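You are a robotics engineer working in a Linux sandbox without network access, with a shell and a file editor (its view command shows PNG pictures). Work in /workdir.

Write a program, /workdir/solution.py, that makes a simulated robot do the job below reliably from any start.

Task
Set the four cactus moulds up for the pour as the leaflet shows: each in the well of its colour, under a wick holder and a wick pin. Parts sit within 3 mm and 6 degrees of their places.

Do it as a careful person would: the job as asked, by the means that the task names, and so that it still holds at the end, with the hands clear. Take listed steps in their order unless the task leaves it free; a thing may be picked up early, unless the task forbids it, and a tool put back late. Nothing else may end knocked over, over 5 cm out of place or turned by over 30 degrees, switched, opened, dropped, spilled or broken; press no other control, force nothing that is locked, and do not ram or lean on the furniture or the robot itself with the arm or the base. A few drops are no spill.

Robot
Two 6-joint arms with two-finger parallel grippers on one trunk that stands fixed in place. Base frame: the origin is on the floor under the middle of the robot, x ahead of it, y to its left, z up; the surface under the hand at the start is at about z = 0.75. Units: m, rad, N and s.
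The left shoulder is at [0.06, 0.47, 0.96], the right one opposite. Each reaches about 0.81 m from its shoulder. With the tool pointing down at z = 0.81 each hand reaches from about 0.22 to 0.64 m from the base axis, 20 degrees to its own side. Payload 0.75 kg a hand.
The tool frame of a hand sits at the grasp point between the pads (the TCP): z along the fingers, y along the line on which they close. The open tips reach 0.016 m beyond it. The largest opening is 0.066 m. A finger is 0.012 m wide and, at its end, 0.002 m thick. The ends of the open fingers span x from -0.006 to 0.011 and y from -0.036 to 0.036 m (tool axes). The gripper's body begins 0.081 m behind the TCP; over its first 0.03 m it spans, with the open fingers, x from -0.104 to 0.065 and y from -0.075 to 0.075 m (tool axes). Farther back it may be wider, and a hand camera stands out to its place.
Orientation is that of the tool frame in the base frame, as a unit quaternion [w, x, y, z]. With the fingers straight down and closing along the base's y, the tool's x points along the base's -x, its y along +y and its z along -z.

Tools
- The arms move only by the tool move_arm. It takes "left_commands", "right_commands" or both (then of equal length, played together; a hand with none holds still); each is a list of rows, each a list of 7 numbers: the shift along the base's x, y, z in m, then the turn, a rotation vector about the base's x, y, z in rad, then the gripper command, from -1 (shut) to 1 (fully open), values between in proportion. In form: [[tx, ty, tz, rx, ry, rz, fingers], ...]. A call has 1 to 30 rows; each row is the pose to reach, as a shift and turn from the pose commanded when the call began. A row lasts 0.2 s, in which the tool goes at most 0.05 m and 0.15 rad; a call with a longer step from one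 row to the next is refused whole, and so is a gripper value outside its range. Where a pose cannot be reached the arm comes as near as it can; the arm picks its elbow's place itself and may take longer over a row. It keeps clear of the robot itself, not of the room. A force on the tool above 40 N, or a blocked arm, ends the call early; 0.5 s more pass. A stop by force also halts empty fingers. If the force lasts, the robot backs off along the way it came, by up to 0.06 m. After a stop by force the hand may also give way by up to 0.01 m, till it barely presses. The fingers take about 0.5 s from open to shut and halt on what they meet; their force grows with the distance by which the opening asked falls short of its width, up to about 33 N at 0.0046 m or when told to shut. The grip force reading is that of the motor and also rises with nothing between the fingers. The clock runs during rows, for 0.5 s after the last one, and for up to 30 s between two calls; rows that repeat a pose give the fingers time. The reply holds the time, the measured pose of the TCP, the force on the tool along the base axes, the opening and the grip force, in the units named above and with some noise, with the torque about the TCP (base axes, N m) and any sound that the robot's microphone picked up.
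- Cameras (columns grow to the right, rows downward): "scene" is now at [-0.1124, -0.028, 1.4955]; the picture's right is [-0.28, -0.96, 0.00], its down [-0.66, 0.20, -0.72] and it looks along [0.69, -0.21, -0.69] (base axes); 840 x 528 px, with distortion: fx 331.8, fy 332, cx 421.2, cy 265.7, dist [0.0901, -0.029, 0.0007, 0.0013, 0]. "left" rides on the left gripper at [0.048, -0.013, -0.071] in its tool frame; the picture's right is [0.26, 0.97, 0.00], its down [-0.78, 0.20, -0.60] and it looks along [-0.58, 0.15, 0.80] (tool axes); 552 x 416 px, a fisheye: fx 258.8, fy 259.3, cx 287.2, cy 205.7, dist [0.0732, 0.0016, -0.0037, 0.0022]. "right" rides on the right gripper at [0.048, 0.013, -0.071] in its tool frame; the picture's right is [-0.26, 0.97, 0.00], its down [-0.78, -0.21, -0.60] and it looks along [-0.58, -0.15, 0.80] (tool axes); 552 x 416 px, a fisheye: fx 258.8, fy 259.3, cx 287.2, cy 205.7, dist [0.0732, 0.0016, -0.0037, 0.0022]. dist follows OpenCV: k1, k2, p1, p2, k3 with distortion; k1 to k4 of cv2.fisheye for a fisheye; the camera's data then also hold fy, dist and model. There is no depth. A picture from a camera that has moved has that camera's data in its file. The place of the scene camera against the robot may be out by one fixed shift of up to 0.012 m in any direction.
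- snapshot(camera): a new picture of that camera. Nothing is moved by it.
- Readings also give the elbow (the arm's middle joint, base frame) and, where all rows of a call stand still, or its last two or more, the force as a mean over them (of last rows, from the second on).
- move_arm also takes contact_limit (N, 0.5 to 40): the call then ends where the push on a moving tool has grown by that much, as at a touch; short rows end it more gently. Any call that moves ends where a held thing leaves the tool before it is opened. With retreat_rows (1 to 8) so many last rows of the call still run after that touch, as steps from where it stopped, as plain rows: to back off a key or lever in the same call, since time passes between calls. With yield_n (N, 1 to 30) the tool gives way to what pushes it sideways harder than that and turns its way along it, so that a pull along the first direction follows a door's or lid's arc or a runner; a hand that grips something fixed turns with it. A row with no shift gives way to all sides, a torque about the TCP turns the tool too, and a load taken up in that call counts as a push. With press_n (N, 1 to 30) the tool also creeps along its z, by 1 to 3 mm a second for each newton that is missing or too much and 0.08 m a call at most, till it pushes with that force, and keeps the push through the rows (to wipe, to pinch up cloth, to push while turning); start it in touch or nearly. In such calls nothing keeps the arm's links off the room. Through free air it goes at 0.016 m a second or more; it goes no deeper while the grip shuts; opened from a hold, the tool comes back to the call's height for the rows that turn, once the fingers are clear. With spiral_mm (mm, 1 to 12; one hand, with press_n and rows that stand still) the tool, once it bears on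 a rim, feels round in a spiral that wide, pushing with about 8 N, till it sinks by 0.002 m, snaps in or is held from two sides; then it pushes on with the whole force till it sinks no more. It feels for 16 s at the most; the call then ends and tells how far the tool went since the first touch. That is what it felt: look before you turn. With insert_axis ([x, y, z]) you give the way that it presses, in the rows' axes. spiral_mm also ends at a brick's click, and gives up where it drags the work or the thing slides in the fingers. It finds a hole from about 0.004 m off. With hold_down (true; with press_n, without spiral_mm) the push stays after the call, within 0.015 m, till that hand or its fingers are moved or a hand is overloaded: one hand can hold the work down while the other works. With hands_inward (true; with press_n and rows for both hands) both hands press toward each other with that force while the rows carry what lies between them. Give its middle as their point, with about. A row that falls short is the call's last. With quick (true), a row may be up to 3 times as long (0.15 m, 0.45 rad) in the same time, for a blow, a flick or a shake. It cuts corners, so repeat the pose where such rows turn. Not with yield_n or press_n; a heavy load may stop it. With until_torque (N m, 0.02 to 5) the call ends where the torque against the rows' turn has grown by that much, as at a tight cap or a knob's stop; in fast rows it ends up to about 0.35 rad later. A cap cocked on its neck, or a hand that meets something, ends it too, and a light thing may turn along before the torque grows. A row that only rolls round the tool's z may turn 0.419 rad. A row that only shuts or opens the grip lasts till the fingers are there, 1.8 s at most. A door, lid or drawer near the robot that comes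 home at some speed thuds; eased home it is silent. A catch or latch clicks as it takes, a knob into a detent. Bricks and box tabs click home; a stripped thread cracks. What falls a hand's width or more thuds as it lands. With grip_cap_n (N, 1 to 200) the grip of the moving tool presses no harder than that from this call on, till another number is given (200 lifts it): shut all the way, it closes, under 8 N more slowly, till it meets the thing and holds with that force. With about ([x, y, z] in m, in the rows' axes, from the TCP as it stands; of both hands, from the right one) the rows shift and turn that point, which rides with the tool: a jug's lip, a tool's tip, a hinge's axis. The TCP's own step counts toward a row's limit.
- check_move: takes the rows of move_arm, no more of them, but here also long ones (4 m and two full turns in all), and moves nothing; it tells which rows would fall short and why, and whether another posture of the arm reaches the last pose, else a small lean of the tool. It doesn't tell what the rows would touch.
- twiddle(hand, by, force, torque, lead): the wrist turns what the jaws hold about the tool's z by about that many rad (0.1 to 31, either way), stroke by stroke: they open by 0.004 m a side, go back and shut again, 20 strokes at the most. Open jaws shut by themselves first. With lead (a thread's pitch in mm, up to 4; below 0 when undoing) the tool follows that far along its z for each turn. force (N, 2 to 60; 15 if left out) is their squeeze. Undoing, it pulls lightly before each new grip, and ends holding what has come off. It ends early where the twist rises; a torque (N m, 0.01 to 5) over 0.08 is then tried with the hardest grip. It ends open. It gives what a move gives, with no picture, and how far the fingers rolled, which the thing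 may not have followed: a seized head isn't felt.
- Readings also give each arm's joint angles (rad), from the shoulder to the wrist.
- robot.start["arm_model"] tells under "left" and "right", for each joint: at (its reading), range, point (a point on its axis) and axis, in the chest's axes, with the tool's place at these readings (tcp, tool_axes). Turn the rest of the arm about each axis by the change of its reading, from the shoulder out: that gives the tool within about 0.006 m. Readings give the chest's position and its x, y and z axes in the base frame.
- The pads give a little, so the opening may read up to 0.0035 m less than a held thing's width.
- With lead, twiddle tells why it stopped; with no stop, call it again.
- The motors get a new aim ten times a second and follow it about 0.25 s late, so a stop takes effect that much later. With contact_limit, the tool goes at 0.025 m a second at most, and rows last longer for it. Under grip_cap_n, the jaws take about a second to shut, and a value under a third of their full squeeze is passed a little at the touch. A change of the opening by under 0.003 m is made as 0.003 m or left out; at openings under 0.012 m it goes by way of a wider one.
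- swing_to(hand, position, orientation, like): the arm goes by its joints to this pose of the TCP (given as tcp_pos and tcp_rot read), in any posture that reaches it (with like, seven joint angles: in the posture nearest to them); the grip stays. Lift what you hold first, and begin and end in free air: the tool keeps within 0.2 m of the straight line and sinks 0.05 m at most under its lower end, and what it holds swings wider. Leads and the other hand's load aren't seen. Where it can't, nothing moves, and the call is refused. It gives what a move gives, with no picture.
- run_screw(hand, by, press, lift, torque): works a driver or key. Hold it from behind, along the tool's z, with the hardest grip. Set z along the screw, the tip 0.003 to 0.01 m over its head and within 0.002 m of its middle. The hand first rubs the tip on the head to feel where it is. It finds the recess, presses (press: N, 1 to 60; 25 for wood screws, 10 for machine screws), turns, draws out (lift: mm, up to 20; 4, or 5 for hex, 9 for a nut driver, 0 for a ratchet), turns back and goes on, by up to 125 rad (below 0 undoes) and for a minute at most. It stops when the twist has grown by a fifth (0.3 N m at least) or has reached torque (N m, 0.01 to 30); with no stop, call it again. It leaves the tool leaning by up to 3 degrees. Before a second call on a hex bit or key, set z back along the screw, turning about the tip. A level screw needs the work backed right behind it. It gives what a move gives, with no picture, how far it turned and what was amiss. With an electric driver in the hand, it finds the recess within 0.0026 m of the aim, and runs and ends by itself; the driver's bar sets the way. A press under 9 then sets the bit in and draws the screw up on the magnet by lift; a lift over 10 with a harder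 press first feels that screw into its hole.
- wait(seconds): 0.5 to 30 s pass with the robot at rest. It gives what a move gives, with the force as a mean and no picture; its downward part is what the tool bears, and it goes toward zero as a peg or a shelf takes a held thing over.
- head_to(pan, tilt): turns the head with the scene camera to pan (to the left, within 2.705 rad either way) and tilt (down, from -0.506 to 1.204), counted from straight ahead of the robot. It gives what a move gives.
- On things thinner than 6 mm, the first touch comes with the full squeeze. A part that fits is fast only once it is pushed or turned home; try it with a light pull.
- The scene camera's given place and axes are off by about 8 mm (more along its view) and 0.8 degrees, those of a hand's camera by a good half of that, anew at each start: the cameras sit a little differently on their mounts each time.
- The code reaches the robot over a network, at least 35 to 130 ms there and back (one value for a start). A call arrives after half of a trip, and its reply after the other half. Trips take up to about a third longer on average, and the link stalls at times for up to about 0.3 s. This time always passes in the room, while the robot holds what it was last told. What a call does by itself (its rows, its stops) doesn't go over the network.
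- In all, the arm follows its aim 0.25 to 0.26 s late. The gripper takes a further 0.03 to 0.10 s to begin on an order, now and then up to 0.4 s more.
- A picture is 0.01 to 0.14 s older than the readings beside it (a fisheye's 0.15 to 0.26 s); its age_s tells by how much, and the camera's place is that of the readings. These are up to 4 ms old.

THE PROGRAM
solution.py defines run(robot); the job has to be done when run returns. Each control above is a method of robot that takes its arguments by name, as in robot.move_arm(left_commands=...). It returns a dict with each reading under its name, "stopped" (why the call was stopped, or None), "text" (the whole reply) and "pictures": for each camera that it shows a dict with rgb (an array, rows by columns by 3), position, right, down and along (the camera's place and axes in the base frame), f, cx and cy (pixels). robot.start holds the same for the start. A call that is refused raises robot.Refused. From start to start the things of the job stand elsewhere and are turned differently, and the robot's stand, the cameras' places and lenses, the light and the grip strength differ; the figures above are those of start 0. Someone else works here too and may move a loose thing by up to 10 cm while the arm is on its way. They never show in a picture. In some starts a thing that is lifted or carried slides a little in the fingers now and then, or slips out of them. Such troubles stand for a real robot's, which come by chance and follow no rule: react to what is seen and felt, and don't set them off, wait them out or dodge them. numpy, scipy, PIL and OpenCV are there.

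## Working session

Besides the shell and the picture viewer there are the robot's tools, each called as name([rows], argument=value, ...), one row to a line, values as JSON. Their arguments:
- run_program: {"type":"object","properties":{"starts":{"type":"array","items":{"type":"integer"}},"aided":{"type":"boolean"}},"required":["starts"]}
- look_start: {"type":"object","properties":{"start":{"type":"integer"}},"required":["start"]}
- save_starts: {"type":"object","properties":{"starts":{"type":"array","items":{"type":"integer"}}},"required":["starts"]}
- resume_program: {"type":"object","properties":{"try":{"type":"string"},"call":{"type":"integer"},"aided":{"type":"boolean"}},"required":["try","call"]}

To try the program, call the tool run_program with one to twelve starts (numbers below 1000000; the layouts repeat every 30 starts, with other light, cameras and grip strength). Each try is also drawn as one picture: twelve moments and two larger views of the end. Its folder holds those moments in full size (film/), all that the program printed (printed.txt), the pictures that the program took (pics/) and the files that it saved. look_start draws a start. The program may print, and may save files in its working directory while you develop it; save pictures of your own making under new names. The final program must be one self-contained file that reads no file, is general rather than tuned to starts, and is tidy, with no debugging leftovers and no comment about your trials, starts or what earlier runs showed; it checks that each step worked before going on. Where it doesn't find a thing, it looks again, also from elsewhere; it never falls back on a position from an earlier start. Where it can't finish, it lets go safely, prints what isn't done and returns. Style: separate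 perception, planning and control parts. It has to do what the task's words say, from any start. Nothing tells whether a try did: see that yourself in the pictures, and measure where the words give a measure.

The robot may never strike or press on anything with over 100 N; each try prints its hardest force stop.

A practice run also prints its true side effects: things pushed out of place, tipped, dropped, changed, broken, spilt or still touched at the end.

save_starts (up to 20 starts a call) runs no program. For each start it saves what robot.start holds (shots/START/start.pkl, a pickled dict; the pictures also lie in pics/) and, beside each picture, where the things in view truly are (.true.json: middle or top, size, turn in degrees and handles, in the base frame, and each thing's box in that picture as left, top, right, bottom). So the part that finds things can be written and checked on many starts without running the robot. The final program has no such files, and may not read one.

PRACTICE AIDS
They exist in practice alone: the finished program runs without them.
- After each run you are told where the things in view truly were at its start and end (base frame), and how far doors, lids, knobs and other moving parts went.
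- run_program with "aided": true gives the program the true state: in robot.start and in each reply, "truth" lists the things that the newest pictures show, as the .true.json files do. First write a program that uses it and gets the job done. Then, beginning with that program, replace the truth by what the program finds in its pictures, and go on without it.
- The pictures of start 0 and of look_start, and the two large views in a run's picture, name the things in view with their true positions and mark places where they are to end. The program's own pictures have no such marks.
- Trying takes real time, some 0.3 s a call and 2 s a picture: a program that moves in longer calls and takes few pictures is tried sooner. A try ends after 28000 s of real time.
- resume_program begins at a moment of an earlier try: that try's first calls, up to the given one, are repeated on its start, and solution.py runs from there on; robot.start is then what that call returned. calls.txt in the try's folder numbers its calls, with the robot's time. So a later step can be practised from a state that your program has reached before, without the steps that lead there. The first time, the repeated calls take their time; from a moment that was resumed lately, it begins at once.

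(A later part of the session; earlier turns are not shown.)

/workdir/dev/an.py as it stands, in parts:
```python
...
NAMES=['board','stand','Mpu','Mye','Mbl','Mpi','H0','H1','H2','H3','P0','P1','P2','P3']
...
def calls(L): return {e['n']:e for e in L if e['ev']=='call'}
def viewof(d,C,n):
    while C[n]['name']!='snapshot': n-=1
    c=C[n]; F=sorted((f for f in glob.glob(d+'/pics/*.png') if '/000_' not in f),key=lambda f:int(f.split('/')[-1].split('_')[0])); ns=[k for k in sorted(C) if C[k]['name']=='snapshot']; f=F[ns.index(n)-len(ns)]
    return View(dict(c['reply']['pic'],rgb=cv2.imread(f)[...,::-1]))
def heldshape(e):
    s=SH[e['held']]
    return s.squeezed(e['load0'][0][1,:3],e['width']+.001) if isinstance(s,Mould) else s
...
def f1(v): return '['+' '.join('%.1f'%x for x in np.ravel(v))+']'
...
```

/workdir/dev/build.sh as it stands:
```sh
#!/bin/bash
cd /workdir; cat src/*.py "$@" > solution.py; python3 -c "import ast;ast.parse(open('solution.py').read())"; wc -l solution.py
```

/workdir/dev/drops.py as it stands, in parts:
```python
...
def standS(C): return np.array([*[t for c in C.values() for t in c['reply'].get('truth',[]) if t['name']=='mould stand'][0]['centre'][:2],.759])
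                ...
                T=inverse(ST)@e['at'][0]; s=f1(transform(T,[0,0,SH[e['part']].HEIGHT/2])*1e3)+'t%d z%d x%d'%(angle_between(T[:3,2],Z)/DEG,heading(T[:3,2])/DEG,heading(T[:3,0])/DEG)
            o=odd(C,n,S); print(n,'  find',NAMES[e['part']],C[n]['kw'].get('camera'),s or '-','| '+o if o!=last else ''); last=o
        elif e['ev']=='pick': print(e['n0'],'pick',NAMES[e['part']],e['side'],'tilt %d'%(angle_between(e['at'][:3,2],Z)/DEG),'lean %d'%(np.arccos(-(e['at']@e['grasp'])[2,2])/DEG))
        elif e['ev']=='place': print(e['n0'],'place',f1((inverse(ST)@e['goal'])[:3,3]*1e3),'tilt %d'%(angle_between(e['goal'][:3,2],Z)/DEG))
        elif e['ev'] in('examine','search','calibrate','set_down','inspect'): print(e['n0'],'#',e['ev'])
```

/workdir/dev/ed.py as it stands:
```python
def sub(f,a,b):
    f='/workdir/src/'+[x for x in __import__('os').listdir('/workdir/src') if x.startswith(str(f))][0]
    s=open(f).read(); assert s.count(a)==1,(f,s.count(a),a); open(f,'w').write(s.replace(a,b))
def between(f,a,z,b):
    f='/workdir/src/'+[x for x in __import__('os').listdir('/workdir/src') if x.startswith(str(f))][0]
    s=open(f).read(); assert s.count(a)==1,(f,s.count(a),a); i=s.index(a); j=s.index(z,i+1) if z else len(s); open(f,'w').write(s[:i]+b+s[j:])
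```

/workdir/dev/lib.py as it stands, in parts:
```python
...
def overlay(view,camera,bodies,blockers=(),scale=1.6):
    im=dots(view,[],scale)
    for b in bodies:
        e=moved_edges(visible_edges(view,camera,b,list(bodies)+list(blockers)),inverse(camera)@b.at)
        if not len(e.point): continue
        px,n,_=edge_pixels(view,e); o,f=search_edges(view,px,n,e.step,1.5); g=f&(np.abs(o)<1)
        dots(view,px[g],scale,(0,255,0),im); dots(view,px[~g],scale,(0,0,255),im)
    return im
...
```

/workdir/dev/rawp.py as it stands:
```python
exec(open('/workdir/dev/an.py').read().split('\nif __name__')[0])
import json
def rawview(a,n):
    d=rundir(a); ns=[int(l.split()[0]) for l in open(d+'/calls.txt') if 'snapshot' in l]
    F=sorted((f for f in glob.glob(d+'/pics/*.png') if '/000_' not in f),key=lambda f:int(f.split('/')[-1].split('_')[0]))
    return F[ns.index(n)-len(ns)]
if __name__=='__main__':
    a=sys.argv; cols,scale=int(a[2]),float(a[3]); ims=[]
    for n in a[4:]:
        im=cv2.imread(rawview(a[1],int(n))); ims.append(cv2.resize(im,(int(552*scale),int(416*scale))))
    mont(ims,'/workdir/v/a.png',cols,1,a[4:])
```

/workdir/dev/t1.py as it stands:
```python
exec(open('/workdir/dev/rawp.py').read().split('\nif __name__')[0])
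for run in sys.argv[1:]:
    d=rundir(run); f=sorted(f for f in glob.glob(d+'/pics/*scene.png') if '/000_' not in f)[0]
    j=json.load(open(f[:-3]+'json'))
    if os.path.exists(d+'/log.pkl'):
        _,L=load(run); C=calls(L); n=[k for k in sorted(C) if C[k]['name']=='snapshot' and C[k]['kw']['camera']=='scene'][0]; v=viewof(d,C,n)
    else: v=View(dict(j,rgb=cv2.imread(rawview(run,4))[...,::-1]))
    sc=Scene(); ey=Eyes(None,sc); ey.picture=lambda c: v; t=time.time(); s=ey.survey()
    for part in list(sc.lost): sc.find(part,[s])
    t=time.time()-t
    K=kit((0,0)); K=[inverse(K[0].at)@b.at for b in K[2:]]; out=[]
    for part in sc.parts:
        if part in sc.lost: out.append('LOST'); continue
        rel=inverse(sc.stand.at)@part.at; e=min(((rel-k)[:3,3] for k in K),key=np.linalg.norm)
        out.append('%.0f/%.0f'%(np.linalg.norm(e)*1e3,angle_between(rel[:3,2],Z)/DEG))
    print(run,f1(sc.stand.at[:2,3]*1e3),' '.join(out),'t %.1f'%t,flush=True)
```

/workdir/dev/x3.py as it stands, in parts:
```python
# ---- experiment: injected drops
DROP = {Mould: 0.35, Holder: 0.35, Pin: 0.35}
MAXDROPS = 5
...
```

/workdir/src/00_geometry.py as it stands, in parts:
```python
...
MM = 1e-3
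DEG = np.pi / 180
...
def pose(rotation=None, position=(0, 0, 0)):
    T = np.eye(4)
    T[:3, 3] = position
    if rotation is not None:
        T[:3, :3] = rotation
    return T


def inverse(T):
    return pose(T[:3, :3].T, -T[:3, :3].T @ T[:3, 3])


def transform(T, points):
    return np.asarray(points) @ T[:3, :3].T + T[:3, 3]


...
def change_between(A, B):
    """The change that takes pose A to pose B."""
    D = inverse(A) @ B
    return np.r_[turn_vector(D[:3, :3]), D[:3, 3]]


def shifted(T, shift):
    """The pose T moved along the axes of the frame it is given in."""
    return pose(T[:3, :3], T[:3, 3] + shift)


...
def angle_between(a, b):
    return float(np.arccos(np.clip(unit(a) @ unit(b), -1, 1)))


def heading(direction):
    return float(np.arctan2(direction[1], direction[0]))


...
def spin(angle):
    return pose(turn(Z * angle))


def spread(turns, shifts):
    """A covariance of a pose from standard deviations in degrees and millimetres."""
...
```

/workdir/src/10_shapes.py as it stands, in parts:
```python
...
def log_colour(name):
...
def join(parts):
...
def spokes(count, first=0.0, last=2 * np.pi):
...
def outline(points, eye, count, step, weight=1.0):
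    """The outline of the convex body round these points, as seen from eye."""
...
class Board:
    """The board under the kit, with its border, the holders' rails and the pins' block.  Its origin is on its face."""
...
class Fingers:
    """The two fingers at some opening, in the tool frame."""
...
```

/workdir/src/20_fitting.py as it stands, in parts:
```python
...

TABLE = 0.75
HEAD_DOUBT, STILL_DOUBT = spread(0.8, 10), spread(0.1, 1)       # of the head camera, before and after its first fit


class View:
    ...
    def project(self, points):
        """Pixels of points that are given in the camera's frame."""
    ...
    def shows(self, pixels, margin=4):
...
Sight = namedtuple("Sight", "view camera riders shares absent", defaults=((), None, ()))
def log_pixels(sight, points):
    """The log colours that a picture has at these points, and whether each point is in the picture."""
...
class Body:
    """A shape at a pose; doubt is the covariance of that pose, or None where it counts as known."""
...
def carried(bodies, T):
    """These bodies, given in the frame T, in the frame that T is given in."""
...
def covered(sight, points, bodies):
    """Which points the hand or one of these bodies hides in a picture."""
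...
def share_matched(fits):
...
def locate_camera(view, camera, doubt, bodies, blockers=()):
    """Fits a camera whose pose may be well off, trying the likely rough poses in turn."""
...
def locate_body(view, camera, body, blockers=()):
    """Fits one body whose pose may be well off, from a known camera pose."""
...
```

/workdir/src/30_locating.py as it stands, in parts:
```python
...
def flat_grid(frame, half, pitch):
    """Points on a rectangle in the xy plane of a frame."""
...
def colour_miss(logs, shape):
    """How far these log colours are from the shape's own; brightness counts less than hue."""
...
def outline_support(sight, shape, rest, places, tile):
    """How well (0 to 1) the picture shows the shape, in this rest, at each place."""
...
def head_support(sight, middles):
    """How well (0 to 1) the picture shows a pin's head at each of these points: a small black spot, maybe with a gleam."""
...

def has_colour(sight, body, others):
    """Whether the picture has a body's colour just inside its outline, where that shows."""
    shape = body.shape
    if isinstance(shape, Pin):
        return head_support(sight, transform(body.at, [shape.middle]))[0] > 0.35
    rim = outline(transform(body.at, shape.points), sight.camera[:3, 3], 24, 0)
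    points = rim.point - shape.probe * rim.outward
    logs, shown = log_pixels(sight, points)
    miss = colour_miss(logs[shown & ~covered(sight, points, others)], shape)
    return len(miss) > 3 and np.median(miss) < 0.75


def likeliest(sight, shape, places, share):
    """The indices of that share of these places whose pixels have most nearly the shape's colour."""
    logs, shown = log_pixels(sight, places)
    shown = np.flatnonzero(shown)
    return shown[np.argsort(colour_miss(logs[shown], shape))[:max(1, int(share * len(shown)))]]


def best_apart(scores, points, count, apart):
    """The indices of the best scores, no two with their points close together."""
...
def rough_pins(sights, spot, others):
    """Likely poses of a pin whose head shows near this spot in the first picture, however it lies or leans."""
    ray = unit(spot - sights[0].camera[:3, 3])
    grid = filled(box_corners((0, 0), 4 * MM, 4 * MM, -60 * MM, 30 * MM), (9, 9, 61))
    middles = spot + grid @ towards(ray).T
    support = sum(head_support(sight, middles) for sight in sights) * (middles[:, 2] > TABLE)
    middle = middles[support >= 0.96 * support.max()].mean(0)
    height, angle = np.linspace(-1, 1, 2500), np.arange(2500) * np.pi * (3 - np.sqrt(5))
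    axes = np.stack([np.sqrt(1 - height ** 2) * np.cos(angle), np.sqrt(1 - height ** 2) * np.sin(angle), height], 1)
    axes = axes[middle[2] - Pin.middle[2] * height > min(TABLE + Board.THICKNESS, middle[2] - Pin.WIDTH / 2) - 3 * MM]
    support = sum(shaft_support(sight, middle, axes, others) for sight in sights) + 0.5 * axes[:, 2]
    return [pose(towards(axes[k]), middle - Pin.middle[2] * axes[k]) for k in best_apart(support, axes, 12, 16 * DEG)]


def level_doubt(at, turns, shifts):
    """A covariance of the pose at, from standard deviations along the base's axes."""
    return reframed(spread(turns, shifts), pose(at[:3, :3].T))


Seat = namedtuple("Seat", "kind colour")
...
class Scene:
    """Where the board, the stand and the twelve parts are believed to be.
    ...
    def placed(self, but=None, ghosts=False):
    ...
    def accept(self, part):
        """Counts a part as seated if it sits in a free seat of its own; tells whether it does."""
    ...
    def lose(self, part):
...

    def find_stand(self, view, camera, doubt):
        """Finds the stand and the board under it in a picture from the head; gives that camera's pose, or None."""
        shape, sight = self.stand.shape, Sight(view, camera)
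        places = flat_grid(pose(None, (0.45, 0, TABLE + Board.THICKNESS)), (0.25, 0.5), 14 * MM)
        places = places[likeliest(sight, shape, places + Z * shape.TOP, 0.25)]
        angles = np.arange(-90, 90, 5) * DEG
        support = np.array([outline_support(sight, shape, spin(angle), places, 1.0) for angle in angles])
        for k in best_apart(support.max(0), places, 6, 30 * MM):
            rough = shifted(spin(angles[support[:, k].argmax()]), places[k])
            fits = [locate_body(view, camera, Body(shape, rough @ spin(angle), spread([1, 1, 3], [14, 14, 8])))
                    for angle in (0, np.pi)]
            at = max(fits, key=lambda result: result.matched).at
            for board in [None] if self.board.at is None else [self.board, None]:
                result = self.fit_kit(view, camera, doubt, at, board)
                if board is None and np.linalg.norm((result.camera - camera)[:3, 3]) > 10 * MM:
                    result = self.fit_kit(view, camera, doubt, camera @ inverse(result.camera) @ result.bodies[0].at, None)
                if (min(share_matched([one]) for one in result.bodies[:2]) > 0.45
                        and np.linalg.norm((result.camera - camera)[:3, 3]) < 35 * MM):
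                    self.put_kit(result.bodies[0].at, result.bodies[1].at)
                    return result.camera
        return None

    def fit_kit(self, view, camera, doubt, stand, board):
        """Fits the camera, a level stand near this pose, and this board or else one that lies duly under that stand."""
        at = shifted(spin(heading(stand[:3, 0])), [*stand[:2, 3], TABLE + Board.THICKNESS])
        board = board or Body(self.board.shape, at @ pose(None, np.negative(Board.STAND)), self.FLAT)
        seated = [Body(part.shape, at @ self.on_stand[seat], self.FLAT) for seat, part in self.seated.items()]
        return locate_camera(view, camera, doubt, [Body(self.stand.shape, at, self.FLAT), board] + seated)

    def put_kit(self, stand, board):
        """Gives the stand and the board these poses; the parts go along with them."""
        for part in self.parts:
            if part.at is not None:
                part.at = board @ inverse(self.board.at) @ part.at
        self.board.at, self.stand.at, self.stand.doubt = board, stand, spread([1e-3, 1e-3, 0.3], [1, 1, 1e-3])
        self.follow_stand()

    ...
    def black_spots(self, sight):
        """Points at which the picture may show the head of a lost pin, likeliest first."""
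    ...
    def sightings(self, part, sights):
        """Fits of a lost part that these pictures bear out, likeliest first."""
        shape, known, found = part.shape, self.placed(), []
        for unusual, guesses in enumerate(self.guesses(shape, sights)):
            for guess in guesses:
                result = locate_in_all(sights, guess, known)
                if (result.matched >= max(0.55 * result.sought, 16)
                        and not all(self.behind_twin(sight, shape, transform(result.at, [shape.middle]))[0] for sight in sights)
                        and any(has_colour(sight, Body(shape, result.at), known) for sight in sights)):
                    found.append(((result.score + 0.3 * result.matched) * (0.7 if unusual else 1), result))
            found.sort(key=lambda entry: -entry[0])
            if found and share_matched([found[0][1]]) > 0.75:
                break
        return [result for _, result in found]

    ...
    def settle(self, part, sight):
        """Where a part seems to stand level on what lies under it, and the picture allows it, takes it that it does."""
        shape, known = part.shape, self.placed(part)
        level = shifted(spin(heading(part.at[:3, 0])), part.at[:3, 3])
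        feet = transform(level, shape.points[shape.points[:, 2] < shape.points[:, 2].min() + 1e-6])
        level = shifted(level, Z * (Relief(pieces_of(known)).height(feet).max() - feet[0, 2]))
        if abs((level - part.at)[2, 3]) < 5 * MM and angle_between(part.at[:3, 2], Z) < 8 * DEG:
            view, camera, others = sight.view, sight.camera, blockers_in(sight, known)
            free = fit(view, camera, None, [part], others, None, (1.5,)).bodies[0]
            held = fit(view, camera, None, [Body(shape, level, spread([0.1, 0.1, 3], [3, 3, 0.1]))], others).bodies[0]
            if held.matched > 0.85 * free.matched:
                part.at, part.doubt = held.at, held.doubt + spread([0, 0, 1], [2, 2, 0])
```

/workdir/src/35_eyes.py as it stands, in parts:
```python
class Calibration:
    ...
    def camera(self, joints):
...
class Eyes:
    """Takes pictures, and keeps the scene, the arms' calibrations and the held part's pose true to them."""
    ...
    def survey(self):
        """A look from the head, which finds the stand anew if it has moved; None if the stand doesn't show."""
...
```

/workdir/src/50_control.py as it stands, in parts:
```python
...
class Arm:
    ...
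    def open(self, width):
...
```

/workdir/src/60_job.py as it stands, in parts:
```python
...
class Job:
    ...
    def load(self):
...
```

View /workdir/v/a.png

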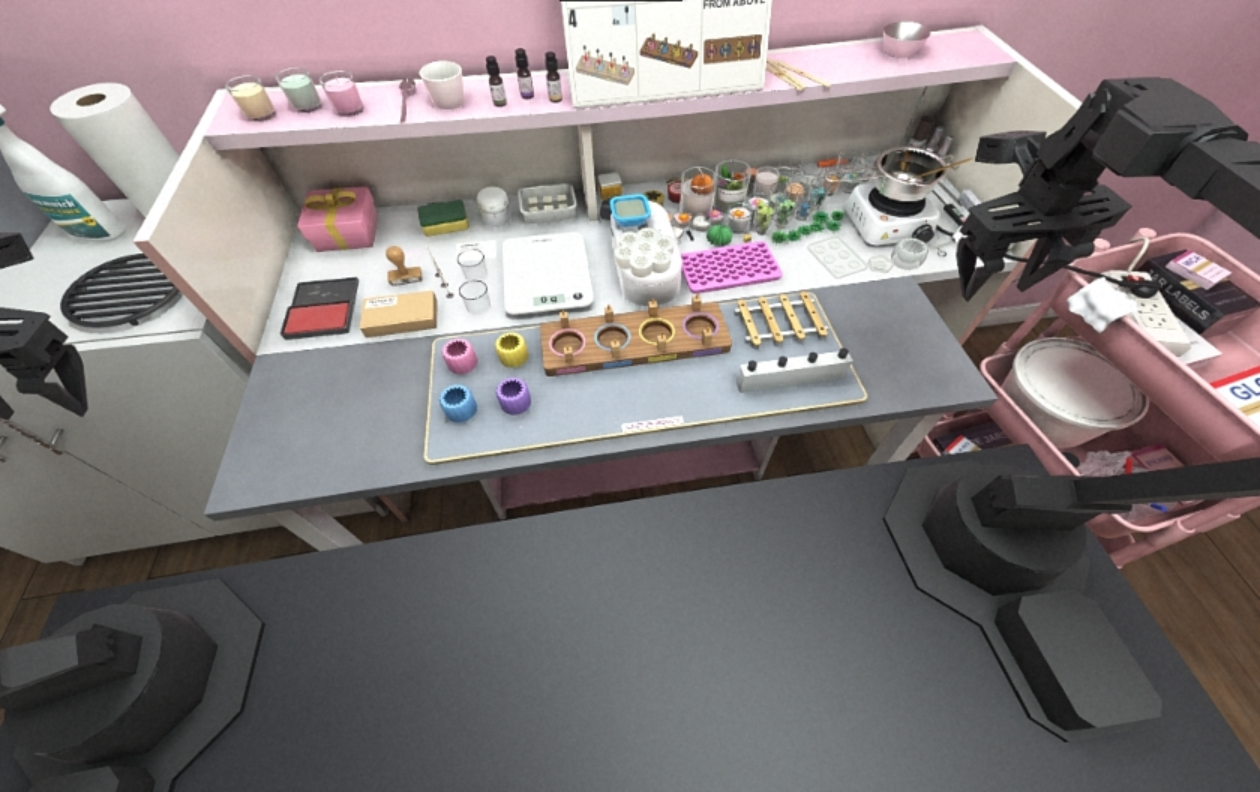

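```bash
cd /workdir; cat > /tmp/e3.py <<'E'
exec(open('/workdir/dev/ed.py').read())
sub('30','''def level_doubt(''','''def rough_stands(sight, shape):
    """The few poses at which a picture from the head looks most like the stand, each the right way round by its rings."""
    def ring_miss(at):
        rings = np.array([np.mean(shape.RING) * spokes(24) + [0, y, shape.TOP] for y in shape.WELL_Y.values()])
        steps = log_pixels(sight, transform(at, rings))[0] - np.array([[log_colour(colour + " ring")] for colour in shape.WELL_Y])
        return steps.std(2).mean()

    places = flat_grid(pose(None, (0.45, 0, BOARD)), (0.25, 0.5), 14 * MM)
    places = places[likeliest(sight, shape, places + Z * shape.TOP, 0.25)]
    angles = np.arange(-90, 90, 5) * DEG
    support = np.array([outline_support(sight, shape, spin(angle), places, 1.0) for angle in angles])
    roughs = [shifted(spin(angles[support[:, k].argmax()]), places[k]) for k in best_apart(support.max(0), places, 6, 30 * MM)]
    fits = [locate_body(sight.view, sight.camera, Body(shape, rough, spread([1, 1, 3], [14, 14, 8]))) for rough in roughs]
    best = best_apart([one.matched for one in fits], np.array([one.at[:3, 3] for one in fits]), 3, 20 * MM)
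    return [min(fits[k].at, fits[k].at @ spin(np.pi), key=ring_miss) for k in best]


def levelled(at, height):
    return shifted(spin(heading(at[:3, 0])), [*at[:2, 3], height])


def level_doubt(''')
between('30','''    def find_stand(''','''    def put_kit(''','''    def find_stand(self, view, camera, doubt):
        """Finds the stand and the board in a picture from the head; gives that camera's pose, or None."""
        def board_as_it_was(stand):
            return self.board

        def board_under(stand):
            return Body(self.board.shape, levelled(stand, BOARD) @ pose(None, np.negative(Board.STAND)), self.FLAT)

        def board_near(stand):
            anywhere = Body(self.board.shape, board_under(stand).at, spread([0.5, 0.5, 8], [45, 45, 5]))
            return Body(self.board.shape, levelled(locate_body(view, camera, anywhere).at, BOARD), self.FLAT)

        stands = rough_stands(Sight(view, camera), self.stand.shape)
        for board in [board_as_it_was] * (self.board.at is not None) + [board_under, board_near]:
            fits = [self.fit_kit(view, camera, doubt, stand, board(stand)) for stand in stands]
            fits = [kit for kit in fits if min(share_matched([one]) for one in kit.bodies[:2]) > 0.45
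                    and np.linalg.norm((kit.camera - camera)[:3, 3]) < 35 * MM]
            if fits:
                kit = max(fits, key=lambda kit: sum(one.matched for one in kit.bodies))
                self.put_kit(kit.bodies[0].at, kit.bodies[1].at)
                return kit.camera
        return None

    def fit_kit(self, view, camera, doubt, stand, board):
        """Fits the camera, a level stand near this pose with its seated parts, and this board."""
        def fitted(stand, board):
            seated = [Body(part.shape, stand @ self.on_stand[seat], self.FLAT) for seat, part in self.seated.items()]
            return locate_camera(view, camera, doubt, [Body(self.stand.shape, stand, self.FLAT), board] + seated)

        kit = fitted(levelled(stand, BOARD), board)
        if board.doubt is None or np.linalg.norm((kit.camera - camera)[:3, 3]) < 10 * MM:
            return kit
        stand, under = (levelled(camera @ inverse(kit.camera) @ one.at, BOARD) for one in kit.bodies[:2])
        return fitted(stand, Body(board.shape, under, self.FLAT))

''')
sub('30','''min(TABLE + Board.THICKNESS, middle[2]''','''min(BOARD, middle[2]''')
sub('30','''        level = shifted(spin(heading(part.at[:3, 0])), part.at[:3, 3])
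''','''        level = levelled(part.at, part.at[2, 3])
''')
sub('20','''TABLE = 0.75
''','''TABLE = 0.75
BOARD = TABLE + Board.THICKNESS
''')
E
python3 /tmp/e3.py; sed -i 's/^for run in sys.argv\[1:\]:/if os.environ.get("OFF"): Board.STAND=eval(os.environ["OFF"])\nfor run in sys.argv[1:]:/' dev/t1.py; sed -i 's/    for part in list(sc.lost): sc.find(part,\[s\])/    if s is None: print(run,"NO STAND"); continue\n    for part in list(sc.lost): sc.find(part,[s])/' dev/t1.py
export OMP_NUM_THREADS=1; (python3 dev/t1.py 020_start112 019_start112 019_start101 018_start35 018_start36 018_start37 018_start47 012_start3 > /tmp/a1 2>&1 &  python3 dev/t1.py 017_start0 017_start1 017_start10 017_start3 017_start4 017_start6 016_start27 016_start28 014_start17 > /tmp/a2 2>&1; wait); cat /tmp/a1 /tmp/a2; (OFF="(0.14,0.05,0)" python3 dev/t1.py 020_start112 018_start36 017_start6 > /tmp/a1 2>&1 & OFF="(0.03,-0.09,0)" python3 dev/t1.py 018_start35 018_start47 017_start4 > /tmp/a2 2>&1; wait);  cat /tmp/a1 /tmp/a2
```

```text
020_start112 [475.7 -26.0] 2/0 3/0 2/0 3/0 3/0 4/0 4/0 5/1 4/0 3/0 2/0 3/0 t 11.6
019_start112 [471.3 -27.0] 3/0 3/0 3/0 4/0 4/1 5/2 5/0 5/0 2/0 4/0 3/0 3/0 t 11.4
019_start101 [419.1 -139.9] 2/0 2/0 2/0 2/0 3/0 2/0 3/0 3/0 2/0 3/0 2/0 3/0 t 11.2
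018_start35 [429.3 -120.0] 1/0 1/0 1/0 1/0 1/0 1/0 0/0 1/0 1/0 1/0 1/0 1/0 t 10.8
018_start36 [505.2 -110.6] 2/0 2/0 2/0 2/0 4/0 3/0 4/0 3/0 3/0 3/0 3/0 3/0 t 10.6
018_start37 [408.2 -67.7] 1/0 1/0 1/0 1/0 1/0 1/0 1/0 1/0 1/0 1/0 1/0 1/0 t 10.3
018_start47 [471.9 -226.8] 2/0 3/0 2/0 2/0 3/0 2/0 3/0 3/0 2/0 2/0 2/0 2/0 t 10.1
012_start3 [417.2 -136.8] 1/0 2/0 1/0 2/0 3/0 4/0 3/0 3/1 2/0 3/0 3/0 1/0 t 10.4
017_start0 [413.3 -73.1] 1/0 2/0 1/0 2/0 4/0 4/0 4/0 3/0 3/0 3/0 2/0 2/0 t 10.6
017_start1 [451.9 -73.1] 2/0 2/0 2/0 2/0 3/0 3/0 3/0 3/0 3/0 3/0 2/0 2/0 t 10.4
017_start10 [444.7 -126.1] 2/0 2/0 2/0 2/0 2/0 2/0 2/0 1/0 2/0 2/0 2/0 2/0 t 10.9
017_start3 [416.0 -136.5] 2/0 2/0 2/0 3/0 3/0 2/1 3/0 3/0 2/0 2/0 3/0 2/0 t 10.6
017_start4 [524.3 -236.8] 3/0 4/0 4/0 4/0 2/0 2/0 2/0 2/0 2/0 2/0 2/0 2/0 t 10.8
017_start6 [509.6 -121.0] 2/0 2/0 2/0 1/0 2/0 2/0 2/0 2/0 2/0 2/0 2/0 2/0 t 10.1
016_start27 [445.0 -186.1] 2/0 2/0 2/0 2/0 2/0 2/0 2/0 2/0 2/0 3/0 2/0 1/0 t 10.5
016_start28 [426.6 -174.1] 1/0 2/0 2/0 2/0 3/0 2/0 3/0 3/0 3/0 2/0 3/0 2/0 t 10.4
014_start17 [483.1 -221.3] 3/0 3/0 3/0 3/0 3/0 2/0 2/0 2/0 2/0 2/0 2/0 1/0 t 9.9
020_start112 [473.7 -25.8] 2/0 3/0 2/0 3/0 4/0 3/0 4/0 5/2 4/0 3/0 2/0 3/0 t 11.1
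018_start36 [506.8 -111.2] 2/0 2/0 2/0 2/0 4/0 3/0 4/0 3/0 2/0 3/0 3/0 3/0 t 10.7
017_start6 [510.8 -121.3] 2/0 2/0 2/0 2/0 2/0 2/0 2/0 2/0 2/0 2/0 2/0 2/0 t 11.6
018_start35 [429.5 -120.0] 1/0 1/0 1/0 1/0 1/0 1/0 0/0 1/0 1/0 1/0 1/0 1/0 t 10.9
018_start47 [471.9 -225.8] 2/0 3/0 2/0 2/0 3/0 2/0 3/0 3/0 2/0 2/0 2/0 2/0 t 10.5
017_start4 [523.8 -236.5] 3/0 4/0 4/0 4/0 2/0 2/0 2/0 2/0 2/0 2/0 2/0 2/0 t 12.4
```

```bash
cd /workdir; cat > /tmp/t.py <<'E'
exec(open('/workdir/dev/rawp.py').read().split('\nif __name__')[0])
for r in '020_start112 018_start36 017_start4 017_start0 016_start28'.split():
    d,L=load(r); E=[e for e in L if e['ev']=='look' and e.get('bodies')]
    print(r,[ (E[k]['n'],f1(change_between(E[k]['bodies'][0][0]@pose(None,Board.STAND),E[k]['bodies'][1][0])[2:5]*SC[2:5]),'%d/%d'%(100*E[k]['shares'].get(0,0),100*E[k]['shares'].get(1,0))) for k in (0,1,2,10,60,-1) if E[k].get('shares')])
d,L=load('020_start112'); C=calls(L); v=viewof(d,C,4); sc=Scene(); ey=Eyes(None,sc); ey.picture=lambda c: v; s=ey.survey()
im=overlay(v,s.camera,sc.placed(),(),4); u=v.project(transform(inverse(s.camera),sc.board.at[:3,3]))*4; u=u.astype(int)
cv2.imwrite('/workdir/v/a.png',im[u[1]-300:u[1]+250,u[0]-750:u[0]+750])
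E
python3 /tmp/t.py
```

```text
020_start112 [(6, '[0.1 -0.2 -0.3]', '100/86'), (10, '[-0.0 -0.1 -0.4]', '76/76'), (13, '[-0.1 -0.1 -0.5]', '100/85'), (31, '[0.1 -0.1 -1.9]', '39/73'), (153, '[-0.2 0.3 -1.1]', '0/90'), (598, '[0.0 0.3 0.1]', '100/89')]
018_start36 [(8, '[0.1 -0.3 0.1]', '98/80'), (12, '[-0.0 -0.1 -0.1]', '89/79'), (19, '[-0.1 -0.1 -0.1]', '100/77'), (45, '[-0.0 0.6 0.1]', '76/89'), (208, '[-0.2 -0.4 -0.7]', '100/81'), (536, '[0.0 0.3 -0.5]', '100/87')]
017_start4 [(6, '[0.1 -0.4 0.1]', '97/86'), (11, '[-0.0 -0.4 -0.0]', '85/68'), (19, '[-0.1 -0.4 -0.1]', '84/90'), (37, '[0.1 -0.0 -0.1]', '100/83'), (156, '[-0.1 0.3 -0.4]', '84/69'), (457, '[0.0 0.7 0.3]', '100/88')]
017_start0 [(6, '[-0.0 -0.1 -0.1]', '98/81'), (10, '[-0.1 -0.2 -0.3]', '83/72'), (17, '[-0.1 -0.1 -0.3]', '83/86'), (35, '[-0.0 0.4 0.0]', '77/77'), (175, '[-0.2 -0.1 -0.8]', '100/85'), (454, '[0.0 0.6 1.7]', '83/87')]
016_start28 [(7, '[-0.0 -0.1 0.1]', '96/88'), (11, '[-0.1 0.2 -0.1]', '79/63'), (18, '[-0.1 0.3 -0.1]', '97/92'), (37, '[-0.1 0.3 -0.1]', '96/80'), (163, '[-0.0 0.8 0.1]', '100/83'), (413, '[-0.1 0.7 -0.7]', '94/86')]
```

View /workdir/v/a.png

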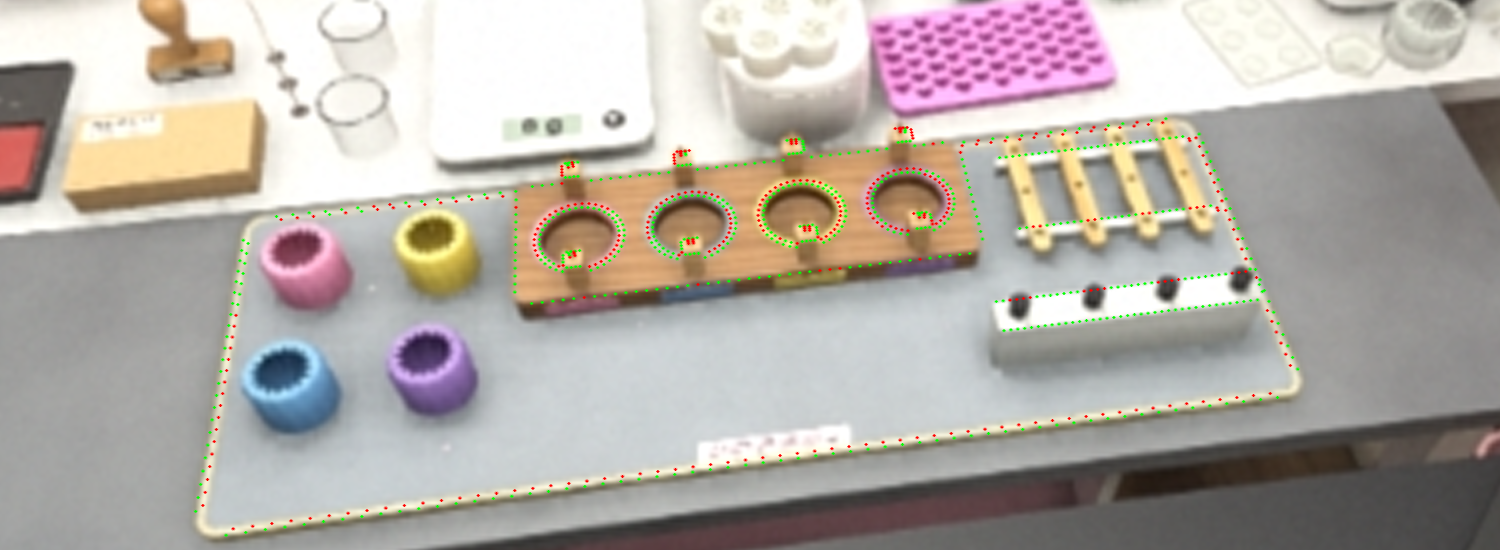

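```bash
cd /workdir; cat > dev/t4.py <<'E'
# offline: two-view finding of dropped pins in logged looks
exec(open('/workdir/dev/drops.py').read().split('\nif __name__')[0])
def sightof(d,C,e):
    f=Body(Fingers(e['width']),inverse(e['mount'])); R=[f]
    if e['load']: R+=carried([Body(heldshape(e),e['load'][0])],f.at)
    return Sight(viewof(d,C,e['n']),e['camera'],R)
def sceneof(bodies,lost,seated=None):
    sc=Scene(); B=[sc.board,sc.stand]+sc.parts
    for b,s in zip(B,bodies): b.at,b.doubt=s
    sc.lost=[B[k] for k in lost]
    if seated is None:
        for p in sc.parts:
            if p.at is not None and p not in sc.lost: sc.accept(p)
    else:
        for (k,c),i in seated.items(): s=Seat(eval(k),c); sc.seated[s]=B[i]; sc.on_stand[s]=inverse(sc.stand.at)@B[i].at
    return sc,B
def desc(sc,shape,at):
    T=inverse(sc.stand.at)@at; return f1(transform(T,[0,0,shape.HEIGHT/2])*1e3)+'t%d z%d'%(angle_between(T[:3,2],Z)/DEG,heading(T[:3,2])/DEG)
if __name__=='__main__':
  rng=np.random.default_rng(0)
  for r in sys.argv[1:]:
    d,L=load(r); C=calls(L); S=standS(C); got=[]
    for e in L:
        if e['ev']=='look' and e.get('camera') is not None:
            for t in C[e['n']]['reply'].get('truth',[]):
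                if t['name']=='wick pin' and t['tilt']>8 and t['centre'][2]<.81:
                    c=np.array(t['centre'])-S; p=transform(e['bodies'][1][0],c+(Z*.022 if t['tilt']<45 else 0)); s=sightof(d,C,e); q=transform(inverse(e['camera']),p)
                    if .11<np.linalg.norm(q)<.24 and s.view.shows(s.view.project(q),40) and not covered(s,p[None],[])[0]: got.append((e,s,c,p,t['tilt']))
    pairs=[(a,b) for a in got for b in got if np.linalg.norm(a[2]-b[2])<.002 and angle_between(a[1].camera[:3,3]-a[3],b[1].camera[:3,3]-b[3])>18*DEG]
    print(r,len(got),len(pairs))
    for k in rng.permutation(len(pairs))[:8]:
        a,b=pairs[k]; e=b[0]; sc,B=sceneof(e['bodies'],e['lost'])
        part=min(sc.parts[8:],key=lambda p:(p not in sc.lost,1 if p.at is None else np.linalg.norm(transform(p.at,Z*.03)-b[3]))); sc.lose(part)
        for p in sc.parts[8:]:
            if p.at is not None and np.linalg.norm(transform(p.at,Z*.052)-b[3])<.012: sc.lose(p)
        t=time.time(); H=sc.black_spots(a[1]); F=sc.sightings(part,[a[1],b[1]])
        print(a[0]['n'],b[0]['n'],'true',f1(a[2]*1e3),a[4],'hints',[int(1e3*np.linalg.norm(h-a[3])) for h in H],'|',' ; '.join(desc(sc,part.shape,f.at)+' %d/%d %.0f'%(f.matched,f.sought,f.score) for f in F[:3]),'t%.1f'%(time.time()-t),flush=True)
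E
export OMP_NUM_THREADS=1; (python3 dev/t4.py 018_start35 017_start1 > /tmp/a1 2>&1 & python3 dev/t4.py 018_start37 018_start47 > /tmp/a2 2>&1; wait);  cat /tmp/a1 /tmp/a2
```

```text
018_start35 19 174
365 400 true [-3.0 -49.0 37.0] 21 hints [6, 158, 39, 184] | [-2.2 -50.5 36.3]t17 z-109 38/56 14 ; [0.2 40.2 39.2]t0 z47 29/38 14 t3.4
390 343 true [-3.0 -49.0 37.0] 21 hints [7, 83, 54, 58] | [-3.4 -48.8 39.0]t18 z-106 31/56 6 t3.8
453 456 true [-2.0 -50.0 37.0] 23 hints [11, 61, 81, 85] | [0.0 -39.2 41.4]t1 z12 49/56 25 t0.3
372 390 true [-3.0 -49.0 37.0] 21 hints [7, 89, 137, 42] | [0.1 40.5 39.0]t1 z68 39/46 20 ; [-2.9 -50.8 36.8]t15 z-105 33/56 10 t0.3
453 400 true [-2.0 -50.0 37.0] 23 hints [11, 61, 81, 86] | [1.0 -38.1 40.0]t3 z58 33/49 12 ; [-21.8 -112.4 51.9]t91 z2 44/73 6 t3.9
456 372 true [-2.0 -50.0 37.0] 23 hints [13, 80, 77, 57] |  t3.7
372 398 true [-3.0 -49.0 37.0] 21 hints [7, 89, 137, 42] | [0.0 40.2 39.3]t1 z65 35/42 17 ; [-3.1 -50.9 37.0]t15 z-105 33/56 9 t0.3
405 346 true [-2.0 -50.0 37.0] 23 hints [13, 16, 53, 57] |  t4.4
017_start1 0 0
018_start37 9 36
499 662 true [-82.0 -28.0 7.0] 90 hints [19, 253, 190, 100] | [-82.1 -27.6 7.3]t92 z148 132/152 53 ; [-82.1 -27.6 7.3]t92 z148 131/151 53 ; [-82.1 -27.2 6.4]t91 z148 129/151 52 t1.7
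683 503 true [-82.0 -28.0 7.0] 90 hints [20, 141, 126, 129] | [-81.9 -27.6 6.5]t90 z148 140/145 55 ; [-82.0 -27.7 7.0]t91 z148 140/145 55 ; [-81.8 -25.1 0.1]t75 z154 106/136 31 t1.8
662 499 true [-82.0 -28.0 7.0] 90 hints [20, 143, 126, 129] | [-82.1 -27.9 7.4]t92 z147 132/152 54 ; [-81.7 -27.2 5.5]t89 z149 130/150 52 ; [-82.1 -27.9 7.5]t94 z147 128/148 52 t1.8
499 620 true [-82.0 -28.0 7.0] 90 hints [19, 253, 232, 174] | [-82.4 -27.0 6.6]t91 z149 140/166 51 ; [-82.9 -27.3 7.4]t93 z148 94/163 30 ; [-82.9 -24.3 -2.6]t67 z155 106/151 25 t1.9
499 623 true [-82.0 -28.0 7.0] 90 hints [19, 253, 190, 116] | [-82.4 -26.9 5.2]t89 z149 117/158 40 ; [-82.6 -27.4 7.5]t94 z148 112/162 33 ; [-82.7 -27.9 9.6]t98 z147 106/161 23 t3.1
618 499 true [-82.0 -28.0 7.0] 90 hints [22] | [-82.1 -27.7 6.9]t91 z148 133/158 45 ; [-82.2 -28.0 7.6]t93 z147 129/159 42 ; [-81.7 -27.4 5.8]t90 z148 115/158 42 t1.9
620 510 true [-82.0 -28.0 7.0] 90 hints [22] | [-82.1 -27.9 7.5]t92 z148 131/150 43 ; [-82.6 -28.5 5.7]t88 z146 113/154 32 ; [-85.7 -29.1 15.9]t114 z142 105/143 24 t1.9
616 510 true [-82.0 -28.0 7.0] 90 hints [22] | [-81.6 -26.7 4.6]t87 z150 128/144 43 ; [-81.6 -26.3 3.8]t84 z151 116/141 39 ; [-82.6 -28.5 9.3]t98 z146 116/147 35 t2.0
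018_start47 0 0
```

```bash
cd /workdir; cat > /tmp/e4.py <<'E'
exec(open('/workdir/dev/ed.py').read())
between('30','''def has_colour(''','def likeliest','''def lacks_colour(sight, body, others):
    """Whether the picture shows the place of a body, but not its colour."""
    shape = body.shape
    rim = outline(transform(body.at, shape.points), sight.camera[:3, 3], 24, 0)
    points = rim.point - shape.probe * rim.outward
    logs, shown = log_pixels(sight, points)
    shown &= ~covered(sight, points, others)
    if isinstance(shape, Pin):
        return shown.any() and head_support(sight, transform(body.at, [shape.middle]))[0] < 0.4 * shown.mean()
    return shown.sum() > 3 and np.median(colour_miss(logs[shown], shape)) > 0.75


''')
sub('30','''                        and any(has_colour(sight, Body(shape, result.at), known) for sight in sights)):''','''                        and not any(lacks_colour(sight, Body(shape, result.at), known) for sight in sights)):''')
sub('30','''result.matched >= max(0.55 * result.sought, 16)''','''result.matched >= max(0.5 * result.sought, 16 * len(sights))''')
s=open('/workdir/dev/drops.py').read()
s=s.replace("""        elif e['ev']=='pick':""","""        elif e['ev']=='hints': print(n,'  hints',NAMES[e['part']],C[n]['kw'].get('camera'),*[f1(transform(inverse(ST),p)*1e3).replace('.0','') for p in np.round(e.get('points',[]),3)])
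        elif e['ev']=='pick':""").replace("in('examine','search',","in(").replace("C[n]['kw'].get('camera'),s or","s or")
open('/workdir/dev/drops.py','w').write(s)
s=open('/workdir/dev/x3.py').read()
s=s.replace("DROP = {Mould: 0.35, Holder: 0.35, Pin: 0.35}","DROP = {Mould: 0.1, Holder: 0.15, Pin: 0.6}")
open('/workdir/dev/x3.py','w').write(s)
E
python3 /tmp/e4.py; export OMP_NUM_THREADS=1; (python3 dev/t4.py 018_start35 > /tmp/a1 2>&1 & python3 dev/t1.py 020_start112 018_start36 017_start6 017_start4 > /tmp/a2 2>&1; wait);  cat /tmp/a1 /tmp/a2; dev/build.sh dev/x3.py dev/hook.py
```

```text
018_start35 19 174
365 400 true [-3.0 -49.0 37.0] 21 hints [6, 158, 39, 184] | [-2.2 -50.5 36.3]t17 z-109 38/56 14 ; [-15.3 -42.4 45.3]t48 z-56 47/89 4 t3.4
390 343 true [-3.0 -49.0 37.0] 21 hints [7, 83, 54, 58] |  t3.8
453 456 true [-2.0 -50.0 37.0] 23 hints [11, 61, 81, 85] | [0.0 -39.2 41.4]t1 z12 49/56 25 t0.3
372 390 true [-3.0 -49.0 37.0] 21 hints [7, 89, 137, 42] | [0.1 40.5 39.0]t1 z68 39/46 20 ; [-2.9 -50.8 36.8]t15 z-105 33/56 10 t0.3
453 400 true [-2.0 -50.0 37.0] 23 hints [11, 61, 81, 86] | [-21.8 -112.4 51.9]t91 z2 44/73 6 t4.0
456 372 true [-2.0 -50.0 37.0] 23 hints [13, 80, 77, 57] |  t3.7
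372 398 true [-3.0 -49.0 37.0] 21 hints [7, 89, 137, 42] | [0.0 40.2 39.3]t1 z65 35/42 17 ; [-3.1 -50.9 37.0]t15 z-105 33/56 9 t0.3
405 346 true [-2.0 -50.0 37.0] 23 hints [13, 16, 53, 57] |  t4.4
020_start112 [475.7 -26.0] 2/0 3/0 2/0 3/0 3/0 4/0 4/0 5/1 4/0 3/0 2/0 3/0 t 11.0
018_start36 [505.2 -110.6] 2/0 2/0 2/0 2/0 4/0 3/0 4/0 3/0 3/0 3/0 3/0 3/0 t 10.3
017_start6 [509.6 -121.0] 2/0 2/0 2/0 1/0 2/0 2/0 2/0 2/0 2/0 2/0 2/0 2/0 t 10.7
017_start4 [524.3 -236.8] 3/0 4/0 4/0 4/0 2/0 2/0 2/0 2/0 2/0 2/0 2/0 2/0 t 11.4
2249 solution.py
```

run_program(starts=[35,37,47], aided=true)

```text
start 35: the program ran to its end; ended at 749 s after 466 calls; force stops 0; side effects: none; picture: runs/021_start35/film.png
truly, at the start (base frame, m): pink cactus mould middle [0.415, 0.185, 0.779], turned -90.0 degrees; three-hole wick holder middle [0.415, -0.33, 0.773], turned -90.0 degrees; wick pin middle [0.285, -0.29, 0.792], turned -90.0 degrees; blue cactus mould middle [0.315, 0.185, 0.779], turned -90.0 degrees; three-hole wick holder middle [0.415, -0.37, 0.773], turned -90.0 degrees; wick pin middle [0.285, -0.34, 0.792], turned -90.0 degrees; yellow cactus mould middle [0.415, 0.097, 0.779], turned -90.0 degrees; three-hole wick holder middle [0.415, -0.41, 0.773], turned -90.0 degrees; wick pin middle [0.285, -0.39, 0.792], turned -90.0 degrees; purple cactus mould middle [0.315, 0.097, 0.779], turned -90.0 degrees; three-hole wick holder middle [0.415, -0.45, 0.773], turned -90.0 degrees; wick pin middle [0.285, -0.44, 0.792], turned -90.0 degrees; mould stand middle [0.415, -0.12, 0.789], turned -90.0 degrees; cactus mould board middle [0.355, -0.12, 0.778], turned -90.0 degrees; kitchen scale tare button middle [0.539, -0.03, 0.769], slid to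 -0.0 (shut 0.0, open 0.002); seven-cup succulent mould middle [0.561, -0.163, 0.836], turned -80.0 degrees
truly, at the end (base frame, m): pink cactus mould middle [0.415, 0.0, 0.787], turned 113.0 degrees; three-hole wick holder middle [0.415, 0.0, 0.81], turned -90.0 degrees; wick pin middle [0.415, 0.0, 0.799], turned -91.0 degrees; blue cactus mould middle [0.415, -0.081, 0.787], turned 45.0 degrees; three-hole wick holder middle [0.415, -0.08, 0.81], turned -90.0 degrees; wick pin middle [0.415, -0.08, 0.799], turned -89.0 degrees; yellow cactus mould middle [0.414, -0.161, 0.787], turned 158.0 degrees; three-hole wick holder middle [0.415, -0.161, 0.81], turned -90.0 degrees; wick pin middle [0.415, -0.161, 0.799], turned -91.0 degrees; purple cactus mould middle [0.416, -0.24, 0.787], turned -90.0 degrees; three-hole wick holder middle [0.416, -0.24, 0.81], turned -90.0 degrees; wick pin middle [0.416, -0.24, 0.799], turned -90.0 degrees; small flower mould middle [0.534, -0.633, 0.756], turned -65.0 degrees; flat daisy mould middle [0.573, -0.561, 0.755], turned -77.0 degrees; cactus mould middle [0.537, -0.688, 0.769], turned -90.0 degrees; ink pad middle [0.6, 0.445, 0.758], turned -90.0 degrees
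truly, parts that move: kitchen scale tare button slides from 0 (shut) to 2 (open) mm: -0 at the start, -0 to -0 on the way, -0 at the end; tool case lid turns from 0 (shut) to 100 (open) degrees: -0 at the start, -0 to -0 on the way, -0 at the end
147 advance: part has come to sit too badly in fingers
187 advance: right arm stopped: DROP Holder
403 advance: right arm stopped: DROP Pin
calls 466 cpu 52 mishaps 3

start 37: the program ran to its end; ended at 1011 s after 607 calls; force stops 0; side effects: none; picture: runs/021_start37/film.png
truly, at the start (base frame, m): pink cactus mould middle [0.415, 0.235, 0.779], turned -90.0 degrees; three-hole wick holder middle [0.415, -0.28, 0.773], turned -90.0 degrees; wick pin middle [0.285, -0.24, 0.792], turned -90.0 degrees; blue cactus mould middle [0.315, 0.235, 0.779], turned -90.0 degrees; three-hole wick holder middle [0.415, -0.32, 0.773], turned -90.0 degrees; wick pin middle [0.285, -0.29, 0.792], turned -90.0 degrees; yellow cactus mould middle [0.415, 0.147, 0.779], turned -90.0 degrees; three-hole wick holder middle [0.415, -0.36, 0.773], turned -90.0 degrees; wick pin middle [0.285, -0.34, 0.792], turned -90.0 degrees; purple cactus mould middle [0.315, 0.147, 0.779], turned -90.0 degrees; three-hole wick holder middle [0.415, -0.4, 0.773], turned -90.0 degrees; wick pin middle [0.285, -0.39, 0.792], turned -90.0 degrees; mould stand middle [0.415, -0.07, 0.789], turned -90.0 degrees; cactus mould board middle [0.355, -0.07, 0.778], turned -90.0 degrees; seven-cup succulent mould middle [0.561, -0.113, 0.836], turned -80.0 degrees; kitchen scale tare button middle [0.539, 0.02, 0.769], slid to -0.0 (shut 0.0, open 0.002)
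truly, at the end (base frame, m): pink cactus mould middle [0.415, 0.05, 0.787], turned -90.0 degrees; three-hole wick holder middle [0.415, 0.05, 0.81], turned -90.0 degrees; wick pin middle [0.415, 0.05, 0.799], turned -90.0 degrees; blue cactus mould middle [0.415, -0.029, 0.787], turned -90.0 degrees; three-hole wick holder middle [0.414, -0.03, 0.81], turned -90.0 degrees; wick pin middle [0.414, -0.03, 0.799], turned -103.0 degrees; yellow cactus mould middle [0.415, -0.11, 0.787], turned 158.0 degrees; three-hole wick holder middle [0.414, -0.11, 0.81], turned -90.0 degrees; wick pin middle [0.415, -0.11, 0.799], turned -90.0 degrees; purple cactus mould middle [0.414, -0.19, 0.787], turned 180.0 degrees; three-hole wick holder middle [0.414, -0.189, 0.81], turned -90.0 degrees; wick pin middle [0.397, -0.27, 0.77], turned -80.0 degrees; small flower mould middle [0.534, -0.583, 0.756], turned -65.0 degrees; cactus mould middle [0.537, -0.638, 0.769], turned -90.0 degrees; flat daisy mould middle [0.573, -0.511, 0.755], turned -77.0 degrees; ink pad middle [0.6, 0.495, 0.758], turned -90.0 degrees
truly, parts that move: kitchen scale tare button slides from 0 (shut) to 2 (open) mm: -0 at the start, -0 to -0 on the way, -0 at the end; tool case lid turns from 0 (shut) to 100 (open) degrees: -0 at the start, -0 to -0 on the way, -0 at the end
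115 advance: a part isn't where it was
326 advance: right arm stopped: DROP Pin
358 advance: right arm stopped: DROP Pin
417 advance: right arm stopped: DROP Pin
452 advance: right arm stopped: DROP Pin
514 advance: right arm stopped: DROP Pin
541 advance: there is nowhere to put part down
544 advance: there is nowhere to put part down
547 advance: there is nowhere to put part down
550 advance: there is nowhere to put part down
553 advance: there is nowhere to put part down
556 advance: there is nowhere to put part down
559 advance: there is nowhere to put part down
562 advance: there is nowhere to put part down
607 not done: pin at purple well
607 not done: last check of wells
calls 607 cpu 68 mishaps 26

start 47: the program ran to its end; ended at 1318 s after 755 calls; force stops 0; side effects: none; picture: runs/021_start47/film.png
truly, at the start (base frame, m): pink cactus mould middle [0.465, 0.085, 0.779], turned -90.0 degrees; three-hole wick holder middle [0.465, -0.43, 0.773], turned -90.0 degrees; wick pin middle [0.335, -0.39, 0.792], turned -90.0 degrees; blue cactus mould middle [0.365, 0.085, 0.779], turned -90.0 degrees; three-hole wick holder middle [0.465, -0.47, 0.773], turned -90.0 degrees; wick pin middle [0.335, -0.44, 0.792], turned -90.0 degrees; yellow cactus mould middle [0.465, -0.003, 0.779], turned -90.0 degrees; three-hole wick holder middle [0.465, -0.51, 0.773], turned -90.0 degrees; wick pin middle [0.335, -0.49, 0.792], turned -90.0 degrees; purple cactus mould middle [0.365, -0.003, 0.779], turned -90.0 degrees; three-hole wick holder middle [0.465, -0.55, 0.773], turned -90.0 degrees; wick pin middle [0.335, -0.54, 0.792], turned -90.0 degrees; brown mailer box middle [0.602, 0.2, 0.763], turned -88.0 degrees; mould stand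 middle [0.465, -0.22, 0.789], turned -90.0 degrees; cactus mould board middle [0.405, -0.22, 0.778], turned -90.0 degrees; round candle glass middle [0.61, 0.06, 0.773], turned -90.0 degrees
truly, at the end (base frame, m): pink cactus mould middle [0.465, -0.1, 0.787], turned -90.0 degrees; three-hole wick holder middle [0.466, -0.1, 0.81], turned -90.0 degrees; wick pin middle [0.465, -0.1, 0.799], turned -86.0 degrees; blue cactus mould middle [0.466, -0.179, 0.787], turned -90.0 degrees; three-hole wick holder middle [0.465, -0.18, 0.81], turned -90.0 degrees; wick pin middle [0.343, -0.129, 0.766], turned 26.0 degrees; yellow cactus mould middle [0.466, -0.26, 0.787], turned -90.0 degrees; three-hole wick holder middle [0.465, -0.26, 0.81], turned -90.0 degrees; wick pin middle [0.464, -0.18, 0.799], turned -90.0 degrees; purple cactus mould middle [0.465, -0.34, 0.787], turned -90.0 degrees; three-hole wick holder middle [0.464, -0.34, 0.81], turned -90.0 degrees; wick pin middle [0.363, -0.406, 0.766], turned 173.0 degrees; cactus mould board middle [0.405, -0.22, 0.778], turned -90.0 degrees; mould stand middle [0.465, -0.22, 0.789], turned -90.0 degrees; pink heart mould middle [0.634, -0.441, 0.756], turned -87.0 degrees; flat daisy mould middle [0.623, -0.661, 0.755], turned -77.0 degrees
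truly, parts that move: kitchen scale tare button slides from 0 (shut) to 2 (open) mm: -0 at the start, -0 to -0 on the way, -0 at the end; tool case lid turns from 0 (shut) to 100 (open) degrees: -0 at the start, -0 to -0 on the way, -0 at the end; heat dial turns from 0 (shut) to 252 (open) degrees: 0 at the start, 0 to 0 on the way, 0 at the end
32 advance: hand doesn't come to part
376 advance: right arm stopped: DROP Pin
403 advance: right arm stopped: DROP Pin
423 advance: a part isn't where it was
439 advance: a part isn't where it was
455 advance: a part isn't where it was
530 advance: right arm stopped: DROP Pin
554 advance: a part isn't where it was
630 advance: right arm stopped: DROP Pin
653 advance: there is nowhere to put part down
656 advance: there is nowhere to put part down
659 advance: there is nowhere to put part down
662 advance: there is nowhere to put part down
665 advance: there is nowhere to put part down
755 not done: pin at yellow well
755 not done: pin at purple well
755 not done: last check of wells
calls 755 cpu 126 mishaps 41
```

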